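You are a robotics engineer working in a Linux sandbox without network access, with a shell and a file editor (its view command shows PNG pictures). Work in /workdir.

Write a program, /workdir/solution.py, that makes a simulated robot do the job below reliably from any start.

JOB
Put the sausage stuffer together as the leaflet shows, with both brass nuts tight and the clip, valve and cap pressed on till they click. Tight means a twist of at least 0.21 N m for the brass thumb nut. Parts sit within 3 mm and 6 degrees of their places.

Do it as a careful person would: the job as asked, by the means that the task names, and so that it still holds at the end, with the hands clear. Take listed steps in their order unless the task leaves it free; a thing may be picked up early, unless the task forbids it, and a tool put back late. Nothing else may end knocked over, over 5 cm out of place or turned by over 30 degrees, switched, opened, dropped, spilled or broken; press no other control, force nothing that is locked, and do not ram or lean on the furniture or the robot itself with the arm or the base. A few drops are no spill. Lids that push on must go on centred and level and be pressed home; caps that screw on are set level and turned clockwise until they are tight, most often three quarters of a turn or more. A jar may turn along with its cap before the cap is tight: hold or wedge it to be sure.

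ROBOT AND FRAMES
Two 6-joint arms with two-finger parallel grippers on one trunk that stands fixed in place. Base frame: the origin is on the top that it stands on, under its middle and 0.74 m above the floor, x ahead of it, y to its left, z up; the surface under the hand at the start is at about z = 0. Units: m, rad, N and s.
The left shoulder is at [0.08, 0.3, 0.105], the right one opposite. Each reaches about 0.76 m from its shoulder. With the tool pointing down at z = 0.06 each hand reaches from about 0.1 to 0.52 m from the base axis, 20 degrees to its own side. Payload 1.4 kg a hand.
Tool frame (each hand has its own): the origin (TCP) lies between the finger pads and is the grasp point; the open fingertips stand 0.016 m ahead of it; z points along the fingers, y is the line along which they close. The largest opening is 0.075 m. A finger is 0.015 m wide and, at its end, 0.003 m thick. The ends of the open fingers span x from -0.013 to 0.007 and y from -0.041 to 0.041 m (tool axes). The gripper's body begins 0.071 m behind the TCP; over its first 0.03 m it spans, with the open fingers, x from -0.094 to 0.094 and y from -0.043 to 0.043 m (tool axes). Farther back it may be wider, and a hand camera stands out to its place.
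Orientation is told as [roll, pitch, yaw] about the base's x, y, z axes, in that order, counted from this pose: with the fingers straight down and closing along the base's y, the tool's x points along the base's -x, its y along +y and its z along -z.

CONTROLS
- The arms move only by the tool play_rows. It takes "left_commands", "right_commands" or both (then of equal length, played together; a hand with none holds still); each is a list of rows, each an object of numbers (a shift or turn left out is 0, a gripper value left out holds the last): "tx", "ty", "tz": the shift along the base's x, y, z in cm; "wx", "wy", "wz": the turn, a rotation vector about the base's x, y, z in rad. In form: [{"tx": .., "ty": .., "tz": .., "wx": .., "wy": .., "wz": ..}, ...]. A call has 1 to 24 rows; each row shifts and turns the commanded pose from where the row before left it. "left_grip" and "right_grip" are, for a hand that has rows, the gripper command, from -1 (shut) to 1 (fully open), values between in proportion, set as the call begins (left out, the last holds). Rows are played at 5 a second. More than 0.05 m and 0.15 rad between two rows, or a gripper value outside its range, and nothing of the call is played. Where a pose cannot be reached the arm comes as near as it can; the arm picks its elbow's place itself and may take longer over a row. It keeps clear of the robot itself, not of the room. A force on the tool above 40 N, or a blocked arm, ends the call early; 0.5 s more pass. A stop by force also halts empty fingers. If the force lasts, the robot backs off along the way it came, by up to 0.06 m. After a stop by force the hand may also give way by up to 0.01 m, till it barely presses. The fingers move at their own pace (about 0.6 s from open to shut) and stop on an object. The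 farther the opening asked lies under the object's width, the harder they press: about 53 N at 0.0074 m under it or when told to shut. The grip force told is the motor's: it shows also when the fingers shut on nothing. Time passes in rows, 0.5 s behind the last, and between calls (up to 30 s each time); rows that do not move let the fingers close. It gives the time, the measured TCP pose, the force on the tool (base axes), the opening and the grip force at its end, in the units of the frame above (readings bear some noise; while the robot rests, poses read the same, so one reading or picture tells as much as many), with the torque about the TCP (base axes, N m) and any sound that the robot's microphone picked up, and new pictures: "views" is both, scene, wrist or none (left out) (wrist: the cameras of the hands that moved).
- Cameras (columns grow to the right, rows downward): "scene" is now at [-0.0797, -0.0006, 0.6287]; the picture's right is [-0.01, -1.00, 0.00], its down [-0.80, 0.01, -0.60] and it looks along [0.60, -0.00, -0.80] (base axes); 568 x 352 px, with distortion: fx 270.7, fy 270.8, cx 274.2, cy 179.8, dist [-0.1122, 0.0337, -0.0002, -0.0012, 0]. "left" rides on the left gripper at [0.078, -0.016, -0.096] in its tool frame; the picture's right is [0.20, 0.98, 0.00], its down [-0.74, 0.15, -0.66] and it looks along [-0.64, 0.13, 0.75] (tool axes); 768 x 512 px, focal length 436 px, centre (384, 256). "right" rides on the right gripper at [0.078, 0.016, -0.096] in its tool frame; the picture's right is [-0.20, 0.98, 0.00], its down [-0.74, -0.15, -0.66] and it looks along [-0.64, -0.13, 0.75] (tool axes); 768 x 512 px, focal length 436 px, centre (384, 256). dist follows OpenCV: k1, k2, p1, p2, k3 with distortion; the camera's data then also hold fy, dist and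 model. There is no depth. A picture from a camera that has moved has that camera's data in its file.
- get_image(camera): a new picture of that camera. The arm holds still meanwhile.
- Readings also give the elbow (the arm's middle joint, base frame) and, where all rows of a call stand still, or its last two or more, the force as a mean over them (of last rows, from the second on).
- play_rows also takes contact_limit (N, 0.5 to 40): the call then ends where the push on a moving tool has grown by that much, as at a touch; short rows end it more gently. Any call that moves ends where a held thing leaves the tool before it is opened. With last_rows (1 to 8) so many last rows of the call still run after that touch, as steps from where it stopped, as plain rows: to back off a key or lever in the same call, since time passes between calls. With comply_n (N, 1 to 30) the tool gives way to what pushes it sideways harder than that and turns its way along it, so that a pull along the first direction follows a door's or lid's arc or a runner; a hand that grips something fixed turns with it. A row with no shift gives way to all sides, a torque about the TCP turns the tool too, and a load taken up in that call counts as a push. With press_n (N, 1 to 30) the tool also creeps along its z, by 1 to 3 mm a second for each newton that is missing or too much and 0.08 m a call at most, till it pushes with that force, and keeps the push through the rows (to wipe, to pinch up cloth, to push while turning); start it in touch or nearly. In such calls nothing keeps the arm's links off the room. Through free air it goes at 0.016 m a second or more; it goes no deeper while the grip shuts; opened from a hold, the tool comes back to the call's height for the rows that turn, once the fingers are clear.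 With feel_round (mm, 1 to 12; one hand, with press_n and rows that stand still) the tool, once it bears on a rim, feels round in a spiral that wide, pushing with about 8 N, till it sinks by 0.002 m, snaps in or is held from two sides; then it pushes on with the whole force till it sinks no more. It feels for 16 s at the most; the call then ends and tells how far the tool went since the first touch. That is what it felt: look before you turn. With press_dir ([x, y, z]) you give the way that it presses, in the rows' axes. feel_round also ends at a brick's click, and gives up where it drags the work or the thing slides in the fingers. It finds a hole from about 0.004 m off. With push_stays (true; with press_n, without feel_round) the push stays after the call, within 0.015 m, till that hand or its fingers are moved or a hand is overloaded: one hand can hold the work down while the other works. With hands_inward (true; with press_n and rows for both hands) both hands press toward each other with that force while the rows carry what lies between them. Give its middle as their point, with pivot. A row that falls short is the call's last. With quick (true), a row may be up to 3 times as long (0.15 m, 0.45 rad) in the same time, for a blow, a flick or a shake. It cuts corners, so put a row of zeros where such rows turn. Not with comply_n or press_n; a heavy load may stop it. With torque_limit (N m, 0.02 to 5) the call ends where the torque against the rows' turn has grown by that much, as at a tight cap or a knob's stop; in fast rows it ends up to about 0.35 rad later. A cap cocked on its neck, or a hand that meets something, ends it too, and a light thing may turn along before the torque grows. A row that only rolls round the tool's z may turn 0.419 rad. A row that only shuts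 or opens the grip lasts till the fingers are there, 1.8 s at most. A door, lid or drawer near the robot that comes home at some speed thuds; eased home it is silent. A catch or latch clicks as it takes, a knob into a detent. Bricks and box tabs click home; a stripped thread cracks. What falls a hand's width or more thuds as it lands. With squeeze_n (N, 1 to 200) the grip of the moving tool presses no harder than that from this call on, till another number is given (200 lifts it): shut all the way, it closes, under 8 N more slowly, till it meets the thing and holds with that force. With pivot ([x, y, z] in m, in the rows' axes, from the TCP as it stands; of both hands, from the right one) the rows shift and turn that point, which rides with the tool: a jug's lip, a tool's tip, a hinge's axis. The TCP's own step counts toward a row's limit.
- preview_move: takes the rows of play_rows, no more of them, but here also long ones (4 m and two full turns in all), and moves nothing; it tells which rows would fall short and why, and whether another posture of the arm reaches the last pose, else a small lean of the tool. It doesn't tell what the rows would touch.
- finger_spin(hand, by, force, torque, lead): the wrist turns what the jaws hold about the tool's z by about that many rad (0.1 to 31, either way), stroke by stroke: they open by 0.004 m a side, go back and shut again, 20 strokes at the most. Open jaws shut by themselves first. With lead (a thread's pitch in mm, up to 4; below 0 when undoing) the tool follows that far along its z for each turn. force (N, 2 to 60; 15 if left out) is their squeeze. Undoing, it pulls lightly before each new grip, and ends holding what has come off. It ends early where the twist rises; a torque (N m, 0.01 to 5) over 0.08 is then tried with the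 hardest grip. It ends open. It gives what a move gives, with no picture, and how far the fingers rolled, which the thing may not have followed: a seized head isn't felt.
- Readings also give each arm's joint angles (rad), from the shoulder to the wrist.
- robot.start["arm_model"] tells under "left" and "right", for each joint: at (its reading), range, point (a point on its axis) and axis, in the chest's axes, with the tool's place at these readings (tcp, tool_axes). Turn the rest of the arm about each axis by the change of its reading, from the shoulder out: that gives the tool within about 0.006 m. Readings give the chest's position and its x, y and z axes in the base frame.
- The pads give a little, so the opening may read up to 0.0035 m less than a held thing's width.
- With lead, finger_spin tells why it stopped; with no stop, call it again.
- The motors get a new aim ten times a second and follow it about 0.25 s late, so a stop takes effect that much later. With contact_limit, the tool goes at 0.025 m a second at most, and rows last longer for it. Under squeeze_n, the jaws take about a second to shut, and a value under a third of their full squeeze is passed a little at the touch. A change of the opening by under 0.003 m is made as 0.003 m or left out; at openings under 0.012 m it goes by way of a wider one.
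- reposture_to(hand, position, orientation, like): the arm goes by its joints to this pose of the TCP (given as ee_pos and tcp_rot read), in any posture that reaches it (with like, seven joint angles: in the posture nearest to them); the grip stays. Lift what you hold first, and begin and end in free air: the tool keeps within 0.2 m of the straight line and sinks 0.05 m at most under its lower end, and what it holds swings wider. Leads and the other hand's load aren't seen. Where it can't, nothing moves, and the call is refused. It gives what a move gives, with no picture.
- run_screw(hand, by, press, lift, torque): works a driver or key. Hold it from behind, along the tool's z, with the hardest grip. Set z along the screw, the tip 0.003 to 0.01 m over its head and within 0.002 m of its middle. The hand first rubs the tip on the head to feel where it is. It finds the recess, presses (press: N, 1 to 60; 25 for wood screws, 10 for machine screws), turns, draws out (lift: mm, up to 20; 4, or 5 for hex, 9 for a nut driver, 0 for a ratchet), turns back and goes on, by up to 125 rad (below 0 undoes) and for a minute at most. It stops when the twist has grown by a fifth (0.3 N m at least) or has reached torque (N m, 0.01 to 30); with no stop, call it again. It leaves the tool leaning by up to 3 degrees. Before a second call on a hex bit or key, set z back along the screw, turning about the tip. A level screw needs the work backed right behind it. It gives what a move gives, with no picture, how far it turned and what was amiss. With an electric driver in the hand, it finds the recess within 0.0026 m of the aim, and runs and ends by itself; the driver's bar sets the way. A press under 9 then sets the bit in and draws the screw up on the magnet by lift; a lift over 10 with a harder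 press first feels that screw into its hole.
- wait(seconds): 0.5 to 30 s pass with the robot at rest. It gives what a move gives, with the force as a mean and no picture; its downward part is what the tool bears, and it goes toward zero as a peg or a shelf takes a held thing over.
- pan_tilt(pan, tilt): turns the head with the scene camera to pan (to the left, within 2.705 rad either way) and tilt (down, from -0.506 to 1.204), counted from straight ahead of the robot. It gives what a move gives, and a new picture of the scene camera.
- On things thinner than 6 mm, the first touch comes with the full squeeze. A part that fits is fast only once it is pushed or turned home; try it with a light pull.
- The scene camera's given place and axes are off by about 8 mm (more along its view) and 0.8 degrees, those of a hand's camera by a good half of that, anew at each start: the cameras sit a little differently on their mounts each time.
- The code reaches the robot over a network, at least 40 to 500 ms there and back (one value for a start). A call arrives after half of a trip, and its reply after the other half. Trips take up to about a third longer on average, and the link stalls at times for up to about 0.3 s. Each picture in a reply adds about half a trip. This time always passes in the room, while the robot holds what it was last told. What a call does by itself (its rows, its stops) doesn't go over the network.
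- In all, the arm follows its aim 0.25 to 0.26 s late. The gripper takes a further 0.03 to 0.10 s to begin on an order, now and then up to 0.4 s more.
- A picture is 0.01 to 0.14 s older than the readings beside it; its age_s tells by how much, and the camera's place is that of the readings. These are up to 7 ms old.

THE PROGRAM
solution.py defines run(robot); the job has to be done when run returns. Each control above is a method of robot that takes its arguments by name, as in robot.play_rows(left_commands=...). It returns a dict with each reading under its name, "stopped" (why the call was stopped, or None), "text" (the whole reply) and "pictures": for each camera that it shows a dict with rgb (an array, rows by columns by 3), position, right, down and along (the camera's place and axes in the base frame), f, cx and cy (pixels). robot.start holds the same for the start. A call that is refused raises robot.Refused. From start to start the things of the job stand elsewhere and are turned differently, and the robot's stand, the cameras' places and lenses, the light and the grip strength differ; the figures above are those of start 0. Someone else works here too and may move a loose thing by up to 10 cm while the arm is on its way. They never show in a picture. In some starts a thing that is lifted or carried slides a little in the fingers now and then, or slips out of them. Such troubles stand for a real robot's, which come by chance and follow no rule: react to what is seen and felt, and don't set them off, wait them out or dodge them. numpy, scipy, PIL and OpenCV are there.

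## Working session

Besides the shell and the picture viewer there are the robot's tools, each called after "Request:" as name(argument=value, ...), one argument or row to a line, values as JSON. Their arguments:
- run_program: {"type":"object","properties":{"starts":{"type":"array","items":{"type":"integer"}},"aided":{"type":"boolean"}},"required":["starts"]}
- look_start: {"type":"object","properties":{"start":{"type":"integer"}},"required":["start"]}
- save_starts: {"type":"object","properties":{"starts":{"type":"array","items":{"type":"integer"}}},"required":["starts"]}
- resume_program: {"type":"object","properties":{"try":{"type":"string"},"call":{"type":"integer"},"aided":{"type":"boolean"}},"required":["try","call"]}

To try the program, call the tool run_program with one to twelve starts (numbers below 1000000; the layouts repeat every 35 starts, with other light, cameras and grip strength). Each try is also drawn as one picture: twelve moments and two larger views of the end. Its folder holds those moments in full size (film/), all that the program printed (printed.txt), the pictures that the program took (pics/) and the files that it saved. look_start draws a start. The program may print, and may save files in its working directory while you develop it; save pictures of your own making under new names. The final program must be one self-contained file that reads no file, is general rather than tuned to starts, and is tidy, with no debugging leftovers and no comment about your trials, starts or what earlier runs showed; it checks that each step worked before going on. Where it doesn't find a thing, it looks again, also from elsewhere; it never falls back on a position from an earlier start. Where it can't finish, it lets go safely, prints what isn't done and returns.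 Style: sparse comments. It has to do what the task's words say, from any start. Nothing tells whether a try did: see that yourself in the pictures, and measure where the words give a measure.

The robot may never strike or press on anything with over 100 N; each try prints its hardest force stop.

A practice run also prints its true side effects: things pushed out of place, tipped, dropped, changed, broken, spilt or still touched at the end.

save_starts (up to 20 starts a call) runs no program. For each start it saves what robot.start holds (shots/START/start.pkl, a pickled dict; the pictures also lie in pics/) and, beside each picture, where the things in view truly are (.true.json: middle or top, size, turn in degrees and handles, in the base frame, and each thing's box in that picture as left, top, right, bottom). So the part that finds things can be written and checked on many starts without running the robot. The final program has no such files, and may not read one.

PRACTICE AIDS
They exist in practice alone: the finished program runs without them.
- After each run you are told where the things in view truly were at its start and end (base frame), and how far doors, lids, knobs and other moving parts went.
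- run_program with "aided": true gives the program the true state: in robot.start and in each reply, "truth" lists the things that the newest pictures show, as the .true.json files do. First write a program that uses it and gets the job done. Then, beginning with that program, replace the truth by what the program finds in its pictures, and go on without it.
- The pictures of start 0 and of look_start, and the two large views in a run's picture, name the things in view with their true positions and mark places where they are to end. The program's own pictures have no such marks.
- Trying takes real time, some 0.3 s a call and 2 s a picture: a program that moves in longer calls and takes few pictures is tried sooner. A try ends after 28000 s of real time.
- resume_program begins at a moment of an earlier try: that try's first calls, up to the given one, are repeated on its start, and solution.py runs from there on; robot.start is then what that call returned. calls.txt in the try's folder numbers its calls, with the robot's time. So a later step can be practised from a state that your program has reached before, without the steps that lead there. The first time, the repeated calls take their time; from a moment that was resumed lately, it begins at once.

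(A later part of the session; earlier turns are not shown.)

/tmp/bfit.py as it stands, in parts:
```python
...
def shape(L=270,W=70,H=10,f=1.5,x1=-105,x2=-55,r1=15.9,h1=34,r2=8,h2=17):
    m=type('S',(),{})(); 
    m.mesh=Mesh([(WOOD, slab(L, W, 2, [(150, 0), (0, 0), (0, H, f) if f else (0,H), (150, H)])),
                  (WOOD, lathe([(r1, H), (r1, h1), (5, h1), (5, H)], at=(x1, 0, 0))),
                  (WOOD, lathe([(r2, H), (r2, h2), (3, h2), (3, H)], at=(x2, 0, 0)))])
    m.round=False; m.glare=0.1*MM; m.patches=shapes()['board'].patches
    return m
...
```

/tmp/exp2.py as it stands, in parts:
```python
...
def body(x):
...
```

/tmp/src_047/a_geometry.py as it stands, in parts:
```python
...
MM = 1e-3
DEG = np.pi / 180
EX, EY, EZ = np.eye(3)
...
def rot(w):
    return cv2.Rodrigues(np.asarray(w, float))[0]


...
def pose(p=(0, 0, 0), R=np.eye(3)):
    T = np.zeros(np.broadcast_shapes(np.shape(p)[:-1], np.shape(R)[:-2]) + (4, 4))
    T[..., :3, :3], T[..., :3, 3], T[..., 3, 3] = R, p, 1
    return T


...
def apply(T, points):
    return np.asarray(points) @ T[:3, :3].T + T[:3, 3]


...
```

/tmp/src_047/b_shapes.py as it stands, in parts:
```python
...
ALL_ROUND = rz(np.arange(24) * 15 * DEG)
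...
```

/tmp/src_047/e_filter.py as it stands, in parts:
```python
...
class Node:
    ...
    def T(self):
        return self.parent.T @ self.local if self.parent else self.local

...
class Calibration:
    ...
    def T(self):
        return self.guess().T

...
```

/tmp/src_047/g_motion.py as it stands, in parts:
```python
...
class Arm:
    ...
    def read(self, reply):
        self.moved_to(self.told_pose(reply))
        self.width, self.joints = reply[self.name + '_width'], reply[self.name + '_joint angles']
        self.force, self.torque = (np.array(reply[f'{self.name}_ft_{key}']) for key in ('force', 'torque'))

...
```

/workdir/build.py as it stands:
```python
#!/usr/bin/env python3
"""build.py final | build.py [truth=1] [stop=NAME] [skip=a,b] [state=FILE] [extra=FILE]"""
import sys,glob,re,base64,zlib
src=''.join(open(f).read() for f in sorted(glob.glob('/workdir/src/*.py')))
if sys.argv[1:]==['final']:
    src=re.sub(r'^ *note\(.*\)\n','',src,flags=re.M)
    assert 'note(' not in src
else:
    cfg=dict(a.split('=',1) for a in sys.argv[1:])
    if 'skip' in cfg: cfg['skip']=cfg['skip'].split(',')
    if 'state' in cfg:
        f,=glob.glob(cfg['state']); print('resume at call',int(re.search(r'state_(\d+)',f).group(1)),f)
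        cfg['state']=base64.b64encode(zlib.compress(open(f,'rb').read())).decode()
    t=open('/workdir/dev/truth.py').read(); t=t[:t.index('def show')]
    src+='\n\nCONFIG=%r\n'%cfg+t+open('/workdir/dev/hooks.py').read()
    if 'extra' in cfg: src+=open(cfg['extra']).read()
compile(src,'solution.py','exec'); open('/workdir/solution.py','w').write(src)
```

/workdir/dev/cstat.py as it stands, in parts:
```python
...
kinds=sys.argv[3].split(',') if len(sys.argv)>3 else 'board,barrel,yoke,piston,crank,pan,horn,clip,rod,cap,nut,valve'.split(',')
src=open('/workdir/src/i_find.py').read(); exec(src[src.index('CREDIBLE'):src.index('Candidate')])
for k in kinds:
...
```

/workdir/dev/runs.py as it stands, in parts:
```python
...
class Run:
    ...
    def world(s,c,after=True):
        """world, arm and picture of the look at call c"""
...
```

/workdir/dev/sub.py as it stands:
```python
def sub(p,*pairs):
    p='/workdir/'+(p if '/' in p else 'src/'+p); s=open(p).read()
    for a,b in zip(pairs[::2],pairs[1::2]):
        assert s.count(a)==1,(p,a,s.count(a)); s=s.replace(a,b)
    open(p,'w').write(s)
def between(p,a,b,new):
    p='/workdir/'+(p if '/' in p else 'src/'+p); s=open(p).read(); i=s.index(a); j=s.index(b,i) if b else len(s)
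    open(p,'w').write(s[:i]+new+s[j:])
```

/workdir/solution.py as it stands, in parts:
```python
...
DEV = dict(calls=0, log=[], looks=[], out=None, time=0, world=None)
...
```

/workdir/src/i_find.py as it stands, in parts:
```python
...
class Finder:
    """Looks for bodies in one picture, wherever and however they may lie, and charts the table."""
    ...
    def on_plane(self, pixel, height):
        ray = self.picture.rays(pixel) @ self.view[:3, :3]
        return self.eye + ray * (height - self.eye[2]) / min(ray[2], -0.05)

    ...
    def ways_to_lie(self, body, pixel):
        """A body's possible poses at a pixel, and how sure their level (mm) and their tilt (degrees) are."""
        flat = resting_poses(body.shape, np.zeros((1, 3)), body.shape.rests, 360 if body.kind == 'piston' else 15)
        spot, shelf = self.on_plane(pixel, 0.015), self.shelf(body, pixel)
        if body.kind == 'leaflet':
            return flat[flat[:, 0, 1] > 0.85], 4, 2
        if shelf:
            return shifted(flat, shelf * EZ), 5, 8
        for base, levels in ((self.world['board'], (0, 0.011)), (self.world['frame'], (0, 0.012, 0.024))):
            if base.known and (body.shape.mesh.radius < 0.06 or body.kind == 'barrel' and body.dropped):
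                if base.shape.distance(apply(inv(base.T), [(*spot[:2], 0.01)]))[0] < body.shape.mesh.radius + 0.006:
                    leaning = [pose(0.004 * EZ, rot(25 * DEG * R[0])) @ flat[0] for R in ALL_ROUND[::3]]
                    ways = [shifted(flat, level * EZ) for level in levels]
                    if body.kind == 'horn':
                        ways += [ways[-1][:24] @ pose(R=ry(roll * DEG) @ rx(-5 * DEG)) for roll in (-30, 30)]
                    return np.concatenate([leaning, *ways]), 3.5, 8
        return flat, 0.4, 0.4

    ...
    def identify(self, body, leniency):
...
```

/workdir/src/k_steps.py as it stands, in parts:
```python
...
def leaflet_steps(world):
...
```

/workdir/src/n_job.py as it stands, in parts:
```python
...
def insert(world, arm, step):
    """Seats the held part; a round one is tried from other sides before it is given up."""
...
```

```bash
cd /workdir; for s in 479 480 488 476; do echo "== $s"; grep -h "FORCED\|TROUBLE\|=====\|again\|FOUND barrel\|LOST\| move \|look piston" runs/048_start$s/log.txt | awk '/===== barrel/{c=1} c' | cut -c1-130 | head -48; done
```

```text
== 479
#165 289s ===== barrel
#166 289s move barrel left False 
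#184 318s FORCED DROP 0
#199 340s TROUBLE in hand the barrel has slipped out
#199 340s TROUBLE the barrel has slipped out
#200 340s LOST barrel
#201 340s FOUND barrel [283.55 221.25  59.  ] sup 0.50 col 0.71 len 812 sur 0.8 10
#211 370s move barrel left False 
#269 465s again drip pan [0.7 0.7 -0.5 | 0.4 -0.2 0.0]
#269 465s ===== drip pan
#270 465s ===== piston
#271 465s move piston left True 
#298 506s move piston left False 
#326 544s look piston [-1.3 0.3 52.1 | 0.1 0.5 -3.3]
#329 547s look piston [-0.1 -1.7 28.7 | -0.5 0.0 -0.9]
#332 549s look piston [0.6 0.3 24.3 | -0.2 -0.2 -0.3]
#335 552s look piston [0.0 -0.1 14.6 | -0.2 0.0 0.2]
#338 555s look piston [-0.6 -0.5 0.9 | -0.0 0.2 -0.2]
#343 560s look piston [-0.5 -0.4 0.8 | -0.1 0.2 0.1]
#347 565s look piston [-0.6 -0.3 0.8 | -0.0 0.1 -0.4]
#347 565s ===== valve
#348 565s move valve right True 
#378 632s move valve right False 
#437 710s TROUBLE in hand the valve does not show in the hand
#521 799s TROUBLE in hand the valve does not go in
#572 862s again piston [-0.2 0.3 -0.2 | 0.0 0.3 -7.8]
#572 862s FORCED WRING 1 -0.81
#572 862s ===== piston
#573 862s move piston left False 
#593 890s look piston [0.2 0.8 -0.0 | -0.1 0.3 -4.7]
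#596 895s look piston [0.5 0.2 0.0 | 0.0 0.4 7.0]
#599 897s look piston [-0.5 -0.9 0.3 | -0.1 -0.1 1.9]
#604 902s look piston [-0.5 -0.8 0.1 | -0.1 0.2 2.2]
#608 907s look piston [-0.5 -0.7 0.1 | 0.1 0.3 2.3]
== 480
#283 479s ===== barrel
#284 479s move barrel left False 
#302 508s TROUBLE the barrel did not come up: stopped in row 7 (left hand): the held thing left the tool; the commanded pose is no
#303 508s LOST barrel
#309 516s FOUND barrel [372.34 405.46  47.51] sup 0.55 col 0.65 len 1543 sur 2.5 0
#314 524s move barrel left False 
#327 542s FORCED DROP 0
#341 561s TROUBLE in hand the barrel has slipped out
#341 561s TROUBLE the barrel has slipped out
#342 561s LOST barrel
#343 561s FOUND barrel [355.58 182.56  48.03] sup 0.42 col 0.57 len 735 sur 5.6 21
#348 578s LOST horn
#361 601s move barrel left False 
#419 666s again drip pan [0.3 -0.2 -0.6 | -0.1 -0.1 0.1]
#419 666s ===== drip pan
#420 666s ===== piston
#421 666s move piston left True 
#449 708s move piston left False 
#478 751s look piston [-1.5 -0.3 50.1 | -0.5 0.5 -0.3]
#481 754s look piston [-1.3 -0.4 26.5 | -0.6 0.5 0.0]
#484 756s look piston [0.4 0.9 23.4 | 0.1 0.2 -0.1]
#487 759s look piston [-0.5 0.2 14.2 | -0.1 -0.0 -0.2]
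#490 762s look piston [-0.2 0.2 0.2 | 0.0 -0.2 0.6]
#495 766s look piston [-0.2 0.4 0.1 | -0.1 -0.1 1.2]
#499 774s look piston [-0.2 0.5 -0.0 | -0.2 -0.2 0.8]
#499 774s ===== valve
#500 774s move valve right True rough
#530 840s move valve right False 
#604 942s again piston [-0.3 -0.0 -0.3 | -0.1 0.0 0.1]
#604 942s FORCED WRING 1 7.12
#604 942s ===== piston
#605 942s LOST crank
#619 965s move piston right False 
#639 989s look piston [-0.2 -0.3 0.3 | -0.2 0.1 -6.9]
#642 992s look piston [-0.0 0.0 0.4 | 0.0 -0.1 5.7]
#645 994s look piston [-0.0 -0.8 0.4 | -0.1 -0.2 1.1]
#650 998s look piston [-0.1 -0.7 0.3 | -0.0 -0.0 0.1]
#654 1004s look piston [-0.0 -0.6 0.4 | -0.0 -0.0 0.2]
== 488
#187 317s ===== barrel
#188 317s move barrel right False 
#208 348s FORCED DROP 0
#222 367s TROUBLE in hand the barrel has slipped out
#222 367s TROUBLE the barrel has slipped out
#223 367s LOST barrel
#224 367s FOUND barrel [329.88 152.79  48.09] sup 0.46 col 0.67 len 697 sur 7.0 17
#239 403s move barrel left False 
#339 521s again drip pan [0.2 -0.1 -0.6 | -0.3 0.3 0.8]
#339 521s ===== drip pan
#340 521s ===== piston
#341 521s move piston left False 
#369 563s look piston [-1.7 -0.1 51.8 | -0.4 0.2 -0.3]
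#373 567s look piston [-0.4 0.6 27.3 | -0.2 0.1 0.4]
#376 569s look piston [-0.6 0.0 23.8 | 0.1 -0.2 -0.2]
#379 572s look piston [0.2 0.2 19.8 | 0.1 -0.2 -0.8]
#383 576s look piston [-0.7 -1.2 13.4 | -0.6 0.7 1.7]
#387 579s look piston [-0.7 -1.1 6.2 | -0.4 0.6 0.5]
#390 581s look piston [-0.5 -1.0 0.4 | -0.0 0.1 1.1]
#396 587s look piston [-0.5 -0.8 0.2 | -0.2 -0.0 1.4]
#400 593s look piston [-0.5 -0.7 0.2 | -0.3 0.0 0.7]
#400 593s ===== valve
#401 593s move valve right True 
#432 665s move valve right True 
#455 713s move valve right False 
#527 819s again piston [0.2 -0.1 -0.3 | -0.1 0.1 -1.6]
#527 819s FORCED WRING 5 5.36
#527 819s ===== piston
#528 819s move piston left False 
#547 843s look piston [0.6 -0.6 0.2 | 0.1 0.0 -7.3]
#550 846s look piston [-0.8 -0.8 0.5 | -0.3 0.3 7.0]
#553 849s look piston [0.1 -0.6 1.3 | 0.4 0.2 0.7]
#559 855s look piston [0.1 -0.6 0.3 | -0.1 0.1 0.7]
#563 861s look piston [0.2 -0.2 0.1 | 0.2 0.2 0.9]
== 476
#298 483s ===== barrel
#299 483s move barrel left True 
#330 535s move barrel right False 
#350 568s FORCED DROP 1
#364 588s TROUBLE in hand the barrel has slipped out
#364 588s TROUBLE the barrel has slipped out
#365 588s LOST barrel
#625 1056s TROUBLE the barrel is nowhere to be seen
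#887 1494s TROUBLE the barrel is nowhere to be seen
```

```bash
cd /workdir && grep -h "cand barrel" runs/048_start476/log.txt | cut -c1-140 | head -40
```

```text
#0 0s       cand barrel sup 0.40 col 0.62 len 537 sur 0.6 shown 1.00 apart 0.99 [435.9  128.34  46.88]
#0 0s       cand barrel sup 0.23 col 0.31 len 447 sur 0.4 shown 0.92 apart 0.95 [ 541.56 -188.33   47.16]
#366 588s       cand barrel sup 0.34 col 0.64 len 820 sur 6.9 shown 0.95 apart 0.99 [306.51  83.28  46.12]
#366 588s       cand barrel sup 0.25 col 0.29 len 566 sur 1.1 shown 0.85 apart 1.00 [ 497.31 -181.02   47.44]
#375 613s       cand barrel sup 0.37 col 0.81 len 1818 sur 1.3 shown 0.89 apart 0.96 [300.33  88.74  57.29]
#375 613s       cand barrel sup 0.27 col 0.17 len 601 sur 1.7 shown 0.33 apart 1.00 [488.02   7.92  46.56]
#384 630s       cand barrel sup 0.38 col 0.97 len 302 sur 0.3 shown 0.15 apart 1.00 [589.13 -44.94  47.51]
#384 630s       cand barrel sup 0.25 col 0.97 len 439 sur 0.0 shown 0.30 apart 1.00 [ 583.97 -157.26   47.41]
#404 664s       cand barrel sup 0.27 col 0.28 len 1027 sur 0.4 shown 0.90 apart 0.97 [310.73  93.53  47.57]
#404 664s       cand barrel sup 0.34 col 0.17 len 372 sur 2.4 shown 0.72 apart 0.96 [ 379.12 -117.07   47.56]
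#419 692s       cand barrel sup 0.29 col 1.00 len 251 sur 0.1 shown 0.14 apart 1.00 [ 599.11 -145.65   47.46]
#419 692s       cand barrel sup 0.36 col 0.93 len 154 sur 0.1 shown 0.15 apart 1.00 [599.51 -52.61  47.51]
#437 722s       cand barrel sup 0.24 col 0.33 len 596 sur 1.0 shown 0.88 apart 0.90 [ 517.83 -245.91   47.4 ]
#479 786s       cand barrel sup 0.40 col 0.75 len 1204 sur 0.1 shown 0.39 apart 0.92 [300.7   79.18  46.66]
#488 801s       cand barrel sup 0.22 col 0.28 len 702 sur 1.0 shown 0.64 apart 0.93 [ 483.13 -254.23   47.53]
#488 801s       cand barrel sup 0.27 col 0.71 len 455 sur 0.5 shown 0.42 apart 0.93 [ 571.37 -243.91   47.48]
#488 801s       cand barrel sup 0.32 col 0.53 len 415 sur 1.8 shown 0.38 apart 1.00 [ 568.11 -202.08   47.51]
#526 870s       cand barrel sup 0.31 col 0.42 len 801 sur 1.9 shown 0.56 apart 0.87 [301.97 114.62  47.61]
#541 896s       cand barrel sup 0.26 col 0.50 len 1626 sur 0.3 shown 0.84 apart 1.00 [306.91  85.51  48.91]
#555 920s       cand barrel sup 0.42 col 0.96 len 305 sur 0.1 shown 0.16 apart 1.00 [ 612.33 -169.42   47.52]
#573 951s       cand barrel sup 0.23 col 0.25 len 493 sur 0.3 shown 0.82 apart 0.99 [ 480.88 -219.89   47.5 ]
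#578 957s       cand barrel sup 0.35 col 0.29 len 430 sur 1.8 shown 0.90 apart 1.00 [ 495.4  -195.63   47.41]
#587 975s       cand barrel sup 0.29 col 0.59 len 1595 sur 2.0 shown 0.62 apart 0.92 [305.99  85.45  47.76]
#602 1002s       cand barrel sup 0.21 col 0.29 len 575 sur 0.2 shown 0.65 apart 0.94 [ 520.73 -241.68   47.53]
#602 1002s       cand barrel sup 0.33 col 0.53 len 266 sur 0.3 shown 0.28 apart 0.88 [ 585.19 -216.31   47.53]
#608 1016s       cand barrel sup 0.39 col 0.89 len 386 sur 0.2 shown 0.18 apart 0.90 [ 596.85 -252.91   47.46]
#614 1030s       cand barrel sup 0.24 col 0.29 len 1230 sur 0.2 shown 0.75 apart 0.95 [329.6   30.44  47.48]
#620 1046s       cand barrel sup 0.25 col 0.67 len 509 sur 0.6 shown 0.29 apart 1.00 [589.75 -77.94  47.62]
#626 1056s       cand barrel sup 0.22 col 0.36 len 334 sur 0.2 shown 0.75 apart 1.00 [ 552.71 -199.14   47.65]
#626 1056s       cand barrel sup 0.36 col 0.64 len 828 sur 7.8 shown 0.96 apart 0.99 [306.63  82.7   47.  ]
#631 1068s       cand barrel sup 0.31 col 0.48 len 439 sur 1.1 shown 0.26 apart 0.82 [ 593.08 -208.18   48.  ]
#666 1126s       cand barrel sup 0.21 col 0.12 len 1028 sur 0.9 shown 0.55 apart 0.99 [ 503.27 -186.57   47.66]
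#675 1140s       cand barrel sup 0.38 col 0.30 len 239 sur 0.6 shown 0.35 apart 1.00 [456.41 -67.04  47.43]
#728 1224s       cand barrel sup 0.26 col 0.19 len 1225 sur 0.1 shown 0.71 apart 1.00 [343.22 -52.92  47.4 ]
#747 1258s       cand barrel sup 0.39 col 0.81 len 259 sur 1.1 shown 0.23 apart 1.00 [585.46 -87.18  47.5 ]
#747 1258s       cand barrel sup 0.19 col 0.40 len 588 sur 0.4 shown 0.23 apart 1.00 [274.14  55.38  46.72]
#747 1258s       cand barrel sup 0.24 col 0.13 len 717 sur 0.2 shown 0.64 apart 1.00 [437.73 -81.35  47.57]
#747 1258s       cand barrel sup 0.32 col 0.04 len 913 sur 0.5 shown 0.87 apart 1.00 [386.26 -20.88  48.77]
#762 1290s       cand barrel sup 0.18 col 0.38 len 395 sur 0.4 shown 0.59 apart 0.99 [534.74 -64.8   47.56]
#800 1350s       cand barrel sup 0.18 col 0.13 len 1047 sur 0.8 shown 1.00 apart 0.99 [ 501.33 -225.11   47.67]
```

View /workdir/runs/048_start476/film.png

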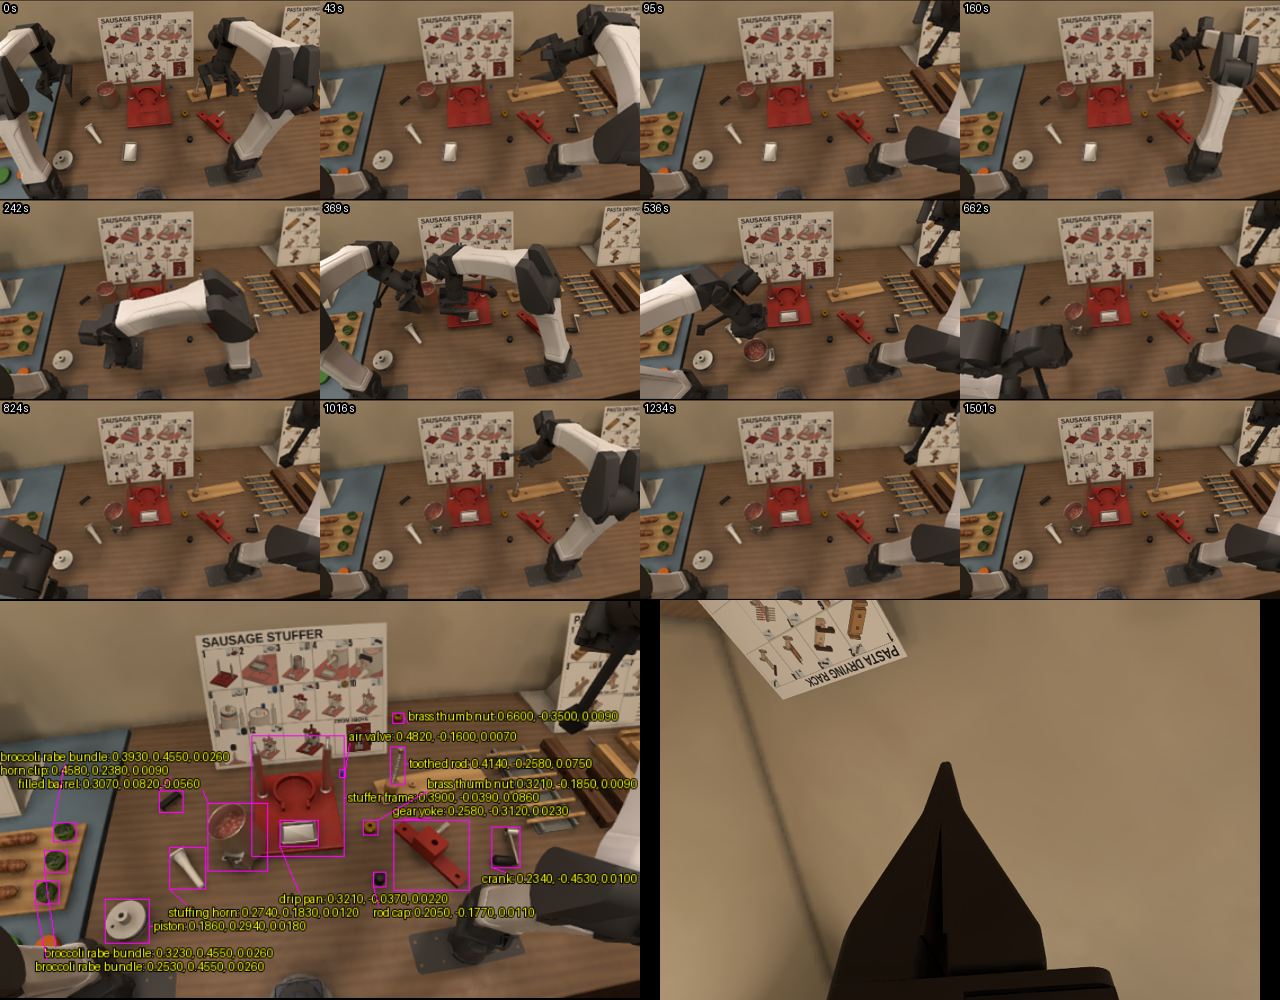

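```bash
cd /workdir && ./build.py final && python3 - <<'E'
import sys; sys.path.insert(0,'dev')
from sub import *
sub('i_find.py',
"""                    if body.kind == 'horn':
                        ways += [""",
"""                    if body.kind == 'barrel':
                        leaning = np.concatenate([pose(0.009 * EZ, rot(14 * DEG * R[0]) ) @ flat for R in ALL_ROUND[::3]])
                    if body.kind == 'horn':
                        ways += [""".replace('R[0]) )','R[0]))'))
E
cat > /tmp/fb.py <<'E'
exec(open('/workdir/dev/runs.py').read())
import time
def note(*a):
    if a[0]=='candidate': print('   cand',a[2],'shown %.2f apart %.2f'%(a[3],a[4]),np.round(apply(a[5].camera.T@a[2].T,a[1].shape.mesh.centre)/MM), 'tilt %.0f'%(np.arccos((a[5].camera.T@a[2].T)[2,2])/DEG))
    if a[0]=='FOUND': print('  FOUND',a[2],a[4])
R=Run('48.476')
for c in (375,404,479,526,541,587):
    w,arm,pic=R.world(c); b=w['barrel']; b.dropped=True; leaflet_steps(w)
    t=time.time(); print(c); Finder(w,pic,arm.camera).identify(b,0); print('  %.1fs'%(time.time()-t), b.known and np.degrees(np.arctan2(b.T[1,0],b.T[0,0])))
E
python3 /tmp/fb.py 2>&1 | tail -40; grep -n "def resting_poses" -A8 src/*.py
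```

```text
375
   cand <__main__.Sighting object at 0x7f3b93943d90> shown 0.90 apart 0.94 [301.  80.  53.] tilt 18
   cand <__main__.Sighting object at 0x7f3b90ceedf0> shown 0.38 apart 1.00 [478.  22.  53.] tilt 15
  FOUND [301.01  80.1   54.  ] 0
  18.3s -112.50466527632301
404
   cand <__main__.Sighting object at 0x7f3b93943570> shown 0.90 apart 0.97 [310.  94.  48.] tilt 0
   cand <__main__.Sighting object at 0x7f3b939431b0> shown 0.72 apart 0.96 [ 378. -116.   48.] tilt 0
  3.0s False
479
   cand <__main__.Sighting object at 0x7f3b939425d0> shown 0.42 apart 0.90 [308.  73.  57.] tilt 18
  7.6s False
526
   cand <__main__.Sighting object at 0x7f3b93943570> shown 0.57 apart 0.72 [317. 109.  48.] tilt 1
  1.6s False
541
   cand <__main__.Sighting object at 0x7f3b93943cf0> shown 0.79 apart 0.99 [303.  80.  55.] tilt 18
  FOUND [302.53  80.41  54.98] 0
  5.1s -112.02186087829055
587
   cand <__main__.Sighting object at 0x7f3b93943c50> shown 0.62 apart 0.92 [306.  85.  48.] tilt 1
  1.3s False
src/j_plan.py:260:def resting_poses(shape, spots, rests, step=30):
src/j_plan.py-261-    poses = []
src/j_plan.py-262-    for rest in rests:
src/j_plan.py-263-        centred = shifted(rest, apply(rest, shape.mesh.centre) * (-1, -1, 0))
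src/j_plan.py-264-        turns = rz(np.arange(0, 1 if shape.round and abs(rest[2, 2]) > 0.9 else 360, step) * DEG)
src/j_plan.py-265-        poses += [pose(spot, R) @ centred for spot in spots for R in turns]
src/j_plan.py-266-    return np.array(poses).reshape(-1, 4, 4)
src/j_plan.py-267-
src/j_plan.py-268-
```

```bash
cd /workdir && python3 - <<'E'
import sys; sys.path.insert(0,'dev')
from sub import *
sub('i_find.py',
"""        spot, shelf = self.on_plane(pixel, 0.015), self.shelf(body, pixel)
""","""        spot = self.on_plane(pixel, body.shape.key_point[2] if body.kind == 'barrel' else 0.015)
        shelf = self.shelf(body, pixel)
""",
"""                        leaning = np.concatenate([pose(0.009 * EZ, rot(14 * DEG * R[0])) @ flat for R in ALL_ROUND[::3]])
""","""                        tilts = [pose(0.009 * EZ, rot(15 * DEG * R[0])) for R in ALL_ROUND[::3]]
                        leaning = np.concatenate([tilt @ flat for tilt in tilts])
""")
E
python3 /tmp/fb.py 2>&1 | cut -c1-130 | sed 's/<__main__[^>]*>//' | tail -30; ./build.py final && python3 dev/undef.py; awk 'length>120' solution.py; grep -c "FORCED\|DEV\[" solution.py; diff dev/solution_047.py solution.py; ls -d runs/*start28 runs/*start63 runs/*start98 2>/dev/null
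```

```text
375
   cand  shown 0.90 apart 0.94 [301.  80.  53.] tilt 18
   cand  shown 0.41 apart 1.00 [475.  24.  54.] tilt 15
  FOUND [301.01  80.08  53.92] 0
  18.1s -112.50949674340343
404
   cand  shown 0.86 apart 0.97 [303.  80.  55.] tilt 17
   cand  shown 0.85 apart 1.00 [356. -59.  56.] tilt 16
  FOUND [303.49  80.34  55.03] 0
  17.7s -112.07762329269681
479
   cand  shown 0.42 apart 0.90 [308.  73.  57.] tilt 18
  7.3s False
526
   cand  shown 0.78 apart 0.98 [301.  82.  53.] tilt 18
  FOUND [301.09  82.11  53.85] 0
  22.0s -109.66785357806786
541
   cand  shown 0.79 apart 0.99 [303.  80.  55.] tilt 18
  FOUND [302.61  80.37  54.92] 0
  5.2s -112.0609754681745
587
   cand  shown 0.65 apart 0.96 [299.  79.  58.] tilt 18
  4.8s False
undefined set()
once ['__matmul__', '__getitem__'] []
0
1281c1281
<         self.origin, self.step, self.inspections, self.locked = None, None, 0, False
---
>         self.origin, self.step, self.inspections, self.locked, self.dropped = None, None, 0, False, False
1666c1666,1667
<         spot, shelf = self.on_plane(pixel, 0.015), self.shelf(body, pixel)
---
>         spot = self.on_plane(pixel, body.shape.key_point[2] if body.kind == 'barrel' else 0.015)
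>         shelf = self.shelf(body, pixel)
1672c1673
<             if base.known and body.shape.mesh.radius < 0.06:
---
>             if base.known and (body.shape.mesh.radius < 0.06 or body.kind == 'barrel' and body.dropped):
1675a1677,1679
>                     if body.kind == 'barrel':
>                         tilts = [pose(0.009 * EZ, rot(15 * DEG * R[0])) for R in ALL_ROUND[::3]]
>                         leaning = np.concatenate([tilt @ flat for tilt in tilts])
2206a2211,2213
> ASKEW = 5.5
> 
> 
2211c2218
<                  askew=5.5):
---
>                  askew=ASKEW):
2215c2222,2223
<         self.forward, self.bearing, self.askew, self.stopovers, body.step = aside * MM, bearing, askew * DEG, 0, self
---
>         self.forward, self.bearing, self.askew, body.step = aside * MM, bearing, askew, self
>         self.stopovers, self.nudges = 0, 0
2274c2282,2283
<         error = self.error()
---
>         """Whether the part is on its seat; one that resists being straightened need only be within the tolerance."""
>         error, askew = self.error(), np.clip(self.askew + 1.2 * (self.nudges - 1), self.askew, ASKEW)
2276c2285
<                 and norm(error[3:]) < self.askew)
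---
>                 and norm(error[3:]) < askew * DEG)
2298a2308
> THIN_WALL, FINGERTIPS = 5 * MM, np.arange(0, 16, 2)[:, None] * MM * EZ
2368a2379,2391
> def slipped_out(world, arm):
>     """Whether the held part is gone. Fingers on a thin wall may read as shut, so there the camera decides."""
>     body = arm.held
>     if not (body and arm.empty):
>         return False
>     if arm.held_width > THIN_WALL:
>         return True
>     body.loosen(arm.sliding(1, 2))
>     if body not in world.look(arm, body):
>         return True
>     return body.shape.distance(apply(inv(body.local), FINGERTIPS)).min() > 2.5 * MM
> 
> 
2371c2394
<     if arm.empty:
---
>     if slipped_out(world, arm):
2536c2559
<         if self.arm.held and self.arm.empty:
---
>         if slipped_out(self.world, self.arm):
2638a2662,2668
>     def wring(self):
>         """Turns a part that has not followed the hand past its place, and eases it out a little if that is in vain."""
>         step = self.step
>         goal = turned(self.goal(5 * MM * (step.nudges > 5)), -step.error()[5] * step.out, step.seat[:3, 3])
>         self.arm.glide(goal, 0.002, contact_limit=15)
>         self.touched()
> 
2642a2673,2674
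>             if self.body.kind == 'piston' and step.nudges > 1:
>                 self.wring()
2921c2953
<         if body and arm.empty:
---
>         if slipped_out(world, arm):
2923c2955
<             arm.held = None
---
>             arm.held, body.dropped = None, True
2945a2978
>         step.nudges += 1
3011,3017c3044,3050
< def sight_valve(world):
<     """Finds how far the piston was turned or lifted while the valve was pressed in."""
<     piston, valve, tried, found = world['piston'], world['valve'], [], set()
<     piston.fitted = False
<     piston.loosen(piston.upright_spread((0.2, 0.2, 0.7), (0.4, 0.4, 8)))
<     while len(tried) < 3 and not {piston, valve} <= found:
<         arm = visit(world, marks_of(valve), 0.18, unlike=tried, subject=valve)
---
> def sight_again(world, step):
>     """Finds how far a seated part was moved by the work that followed."""
>     body, focus, tried, found = step.body, [step.body, *world.riders(step.body)], [], set()
>     body.fitted, step.nudges = False, 0
>     body.loosen(body.upright_spread((0.2, 0.2, 0.7), (0.4, 0.4, 8)))
>     while len(tried) < 3 and not set(focus) <= found:
>         arm = visit(world, marks_of(focus[-1]), 0.18, unlike=tried, subject=focus[-1])
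3020,3023c3053,3056
<         found |= world.look(arm, piston, valve)
<         tried.append(valve.middle - arm.camera.T[:3, 3])
<     if len(tried) == 3 and piston not in found:
<         world.lose(piston)
---
>         found |= world.look(arm, *focus)
>         tried.append(focus[-1].middle - arm.camera.T[:3, 3])
>     if len(tried) == 3 and body not in found:
>         world.lose(body)
3026a3060,3064
> def redo_step(world, step):
>     persist(world, sight_again, step)
>     do_step(world, step)
> 
> 
3036d3073
<     piston = world['piston']
3039,3041c3076,3079
<         if step.parent is piston:
<             persist(world, sight_valve)
<             do_step(world, piston.step)
---
>         if step.body.kind == 'valve':
>             redo_step(world, step.parent.step)
>         if step.body.kind == 'barrel' and step.body.dropped:
>             redo_step(world, world['pan'].step)
```

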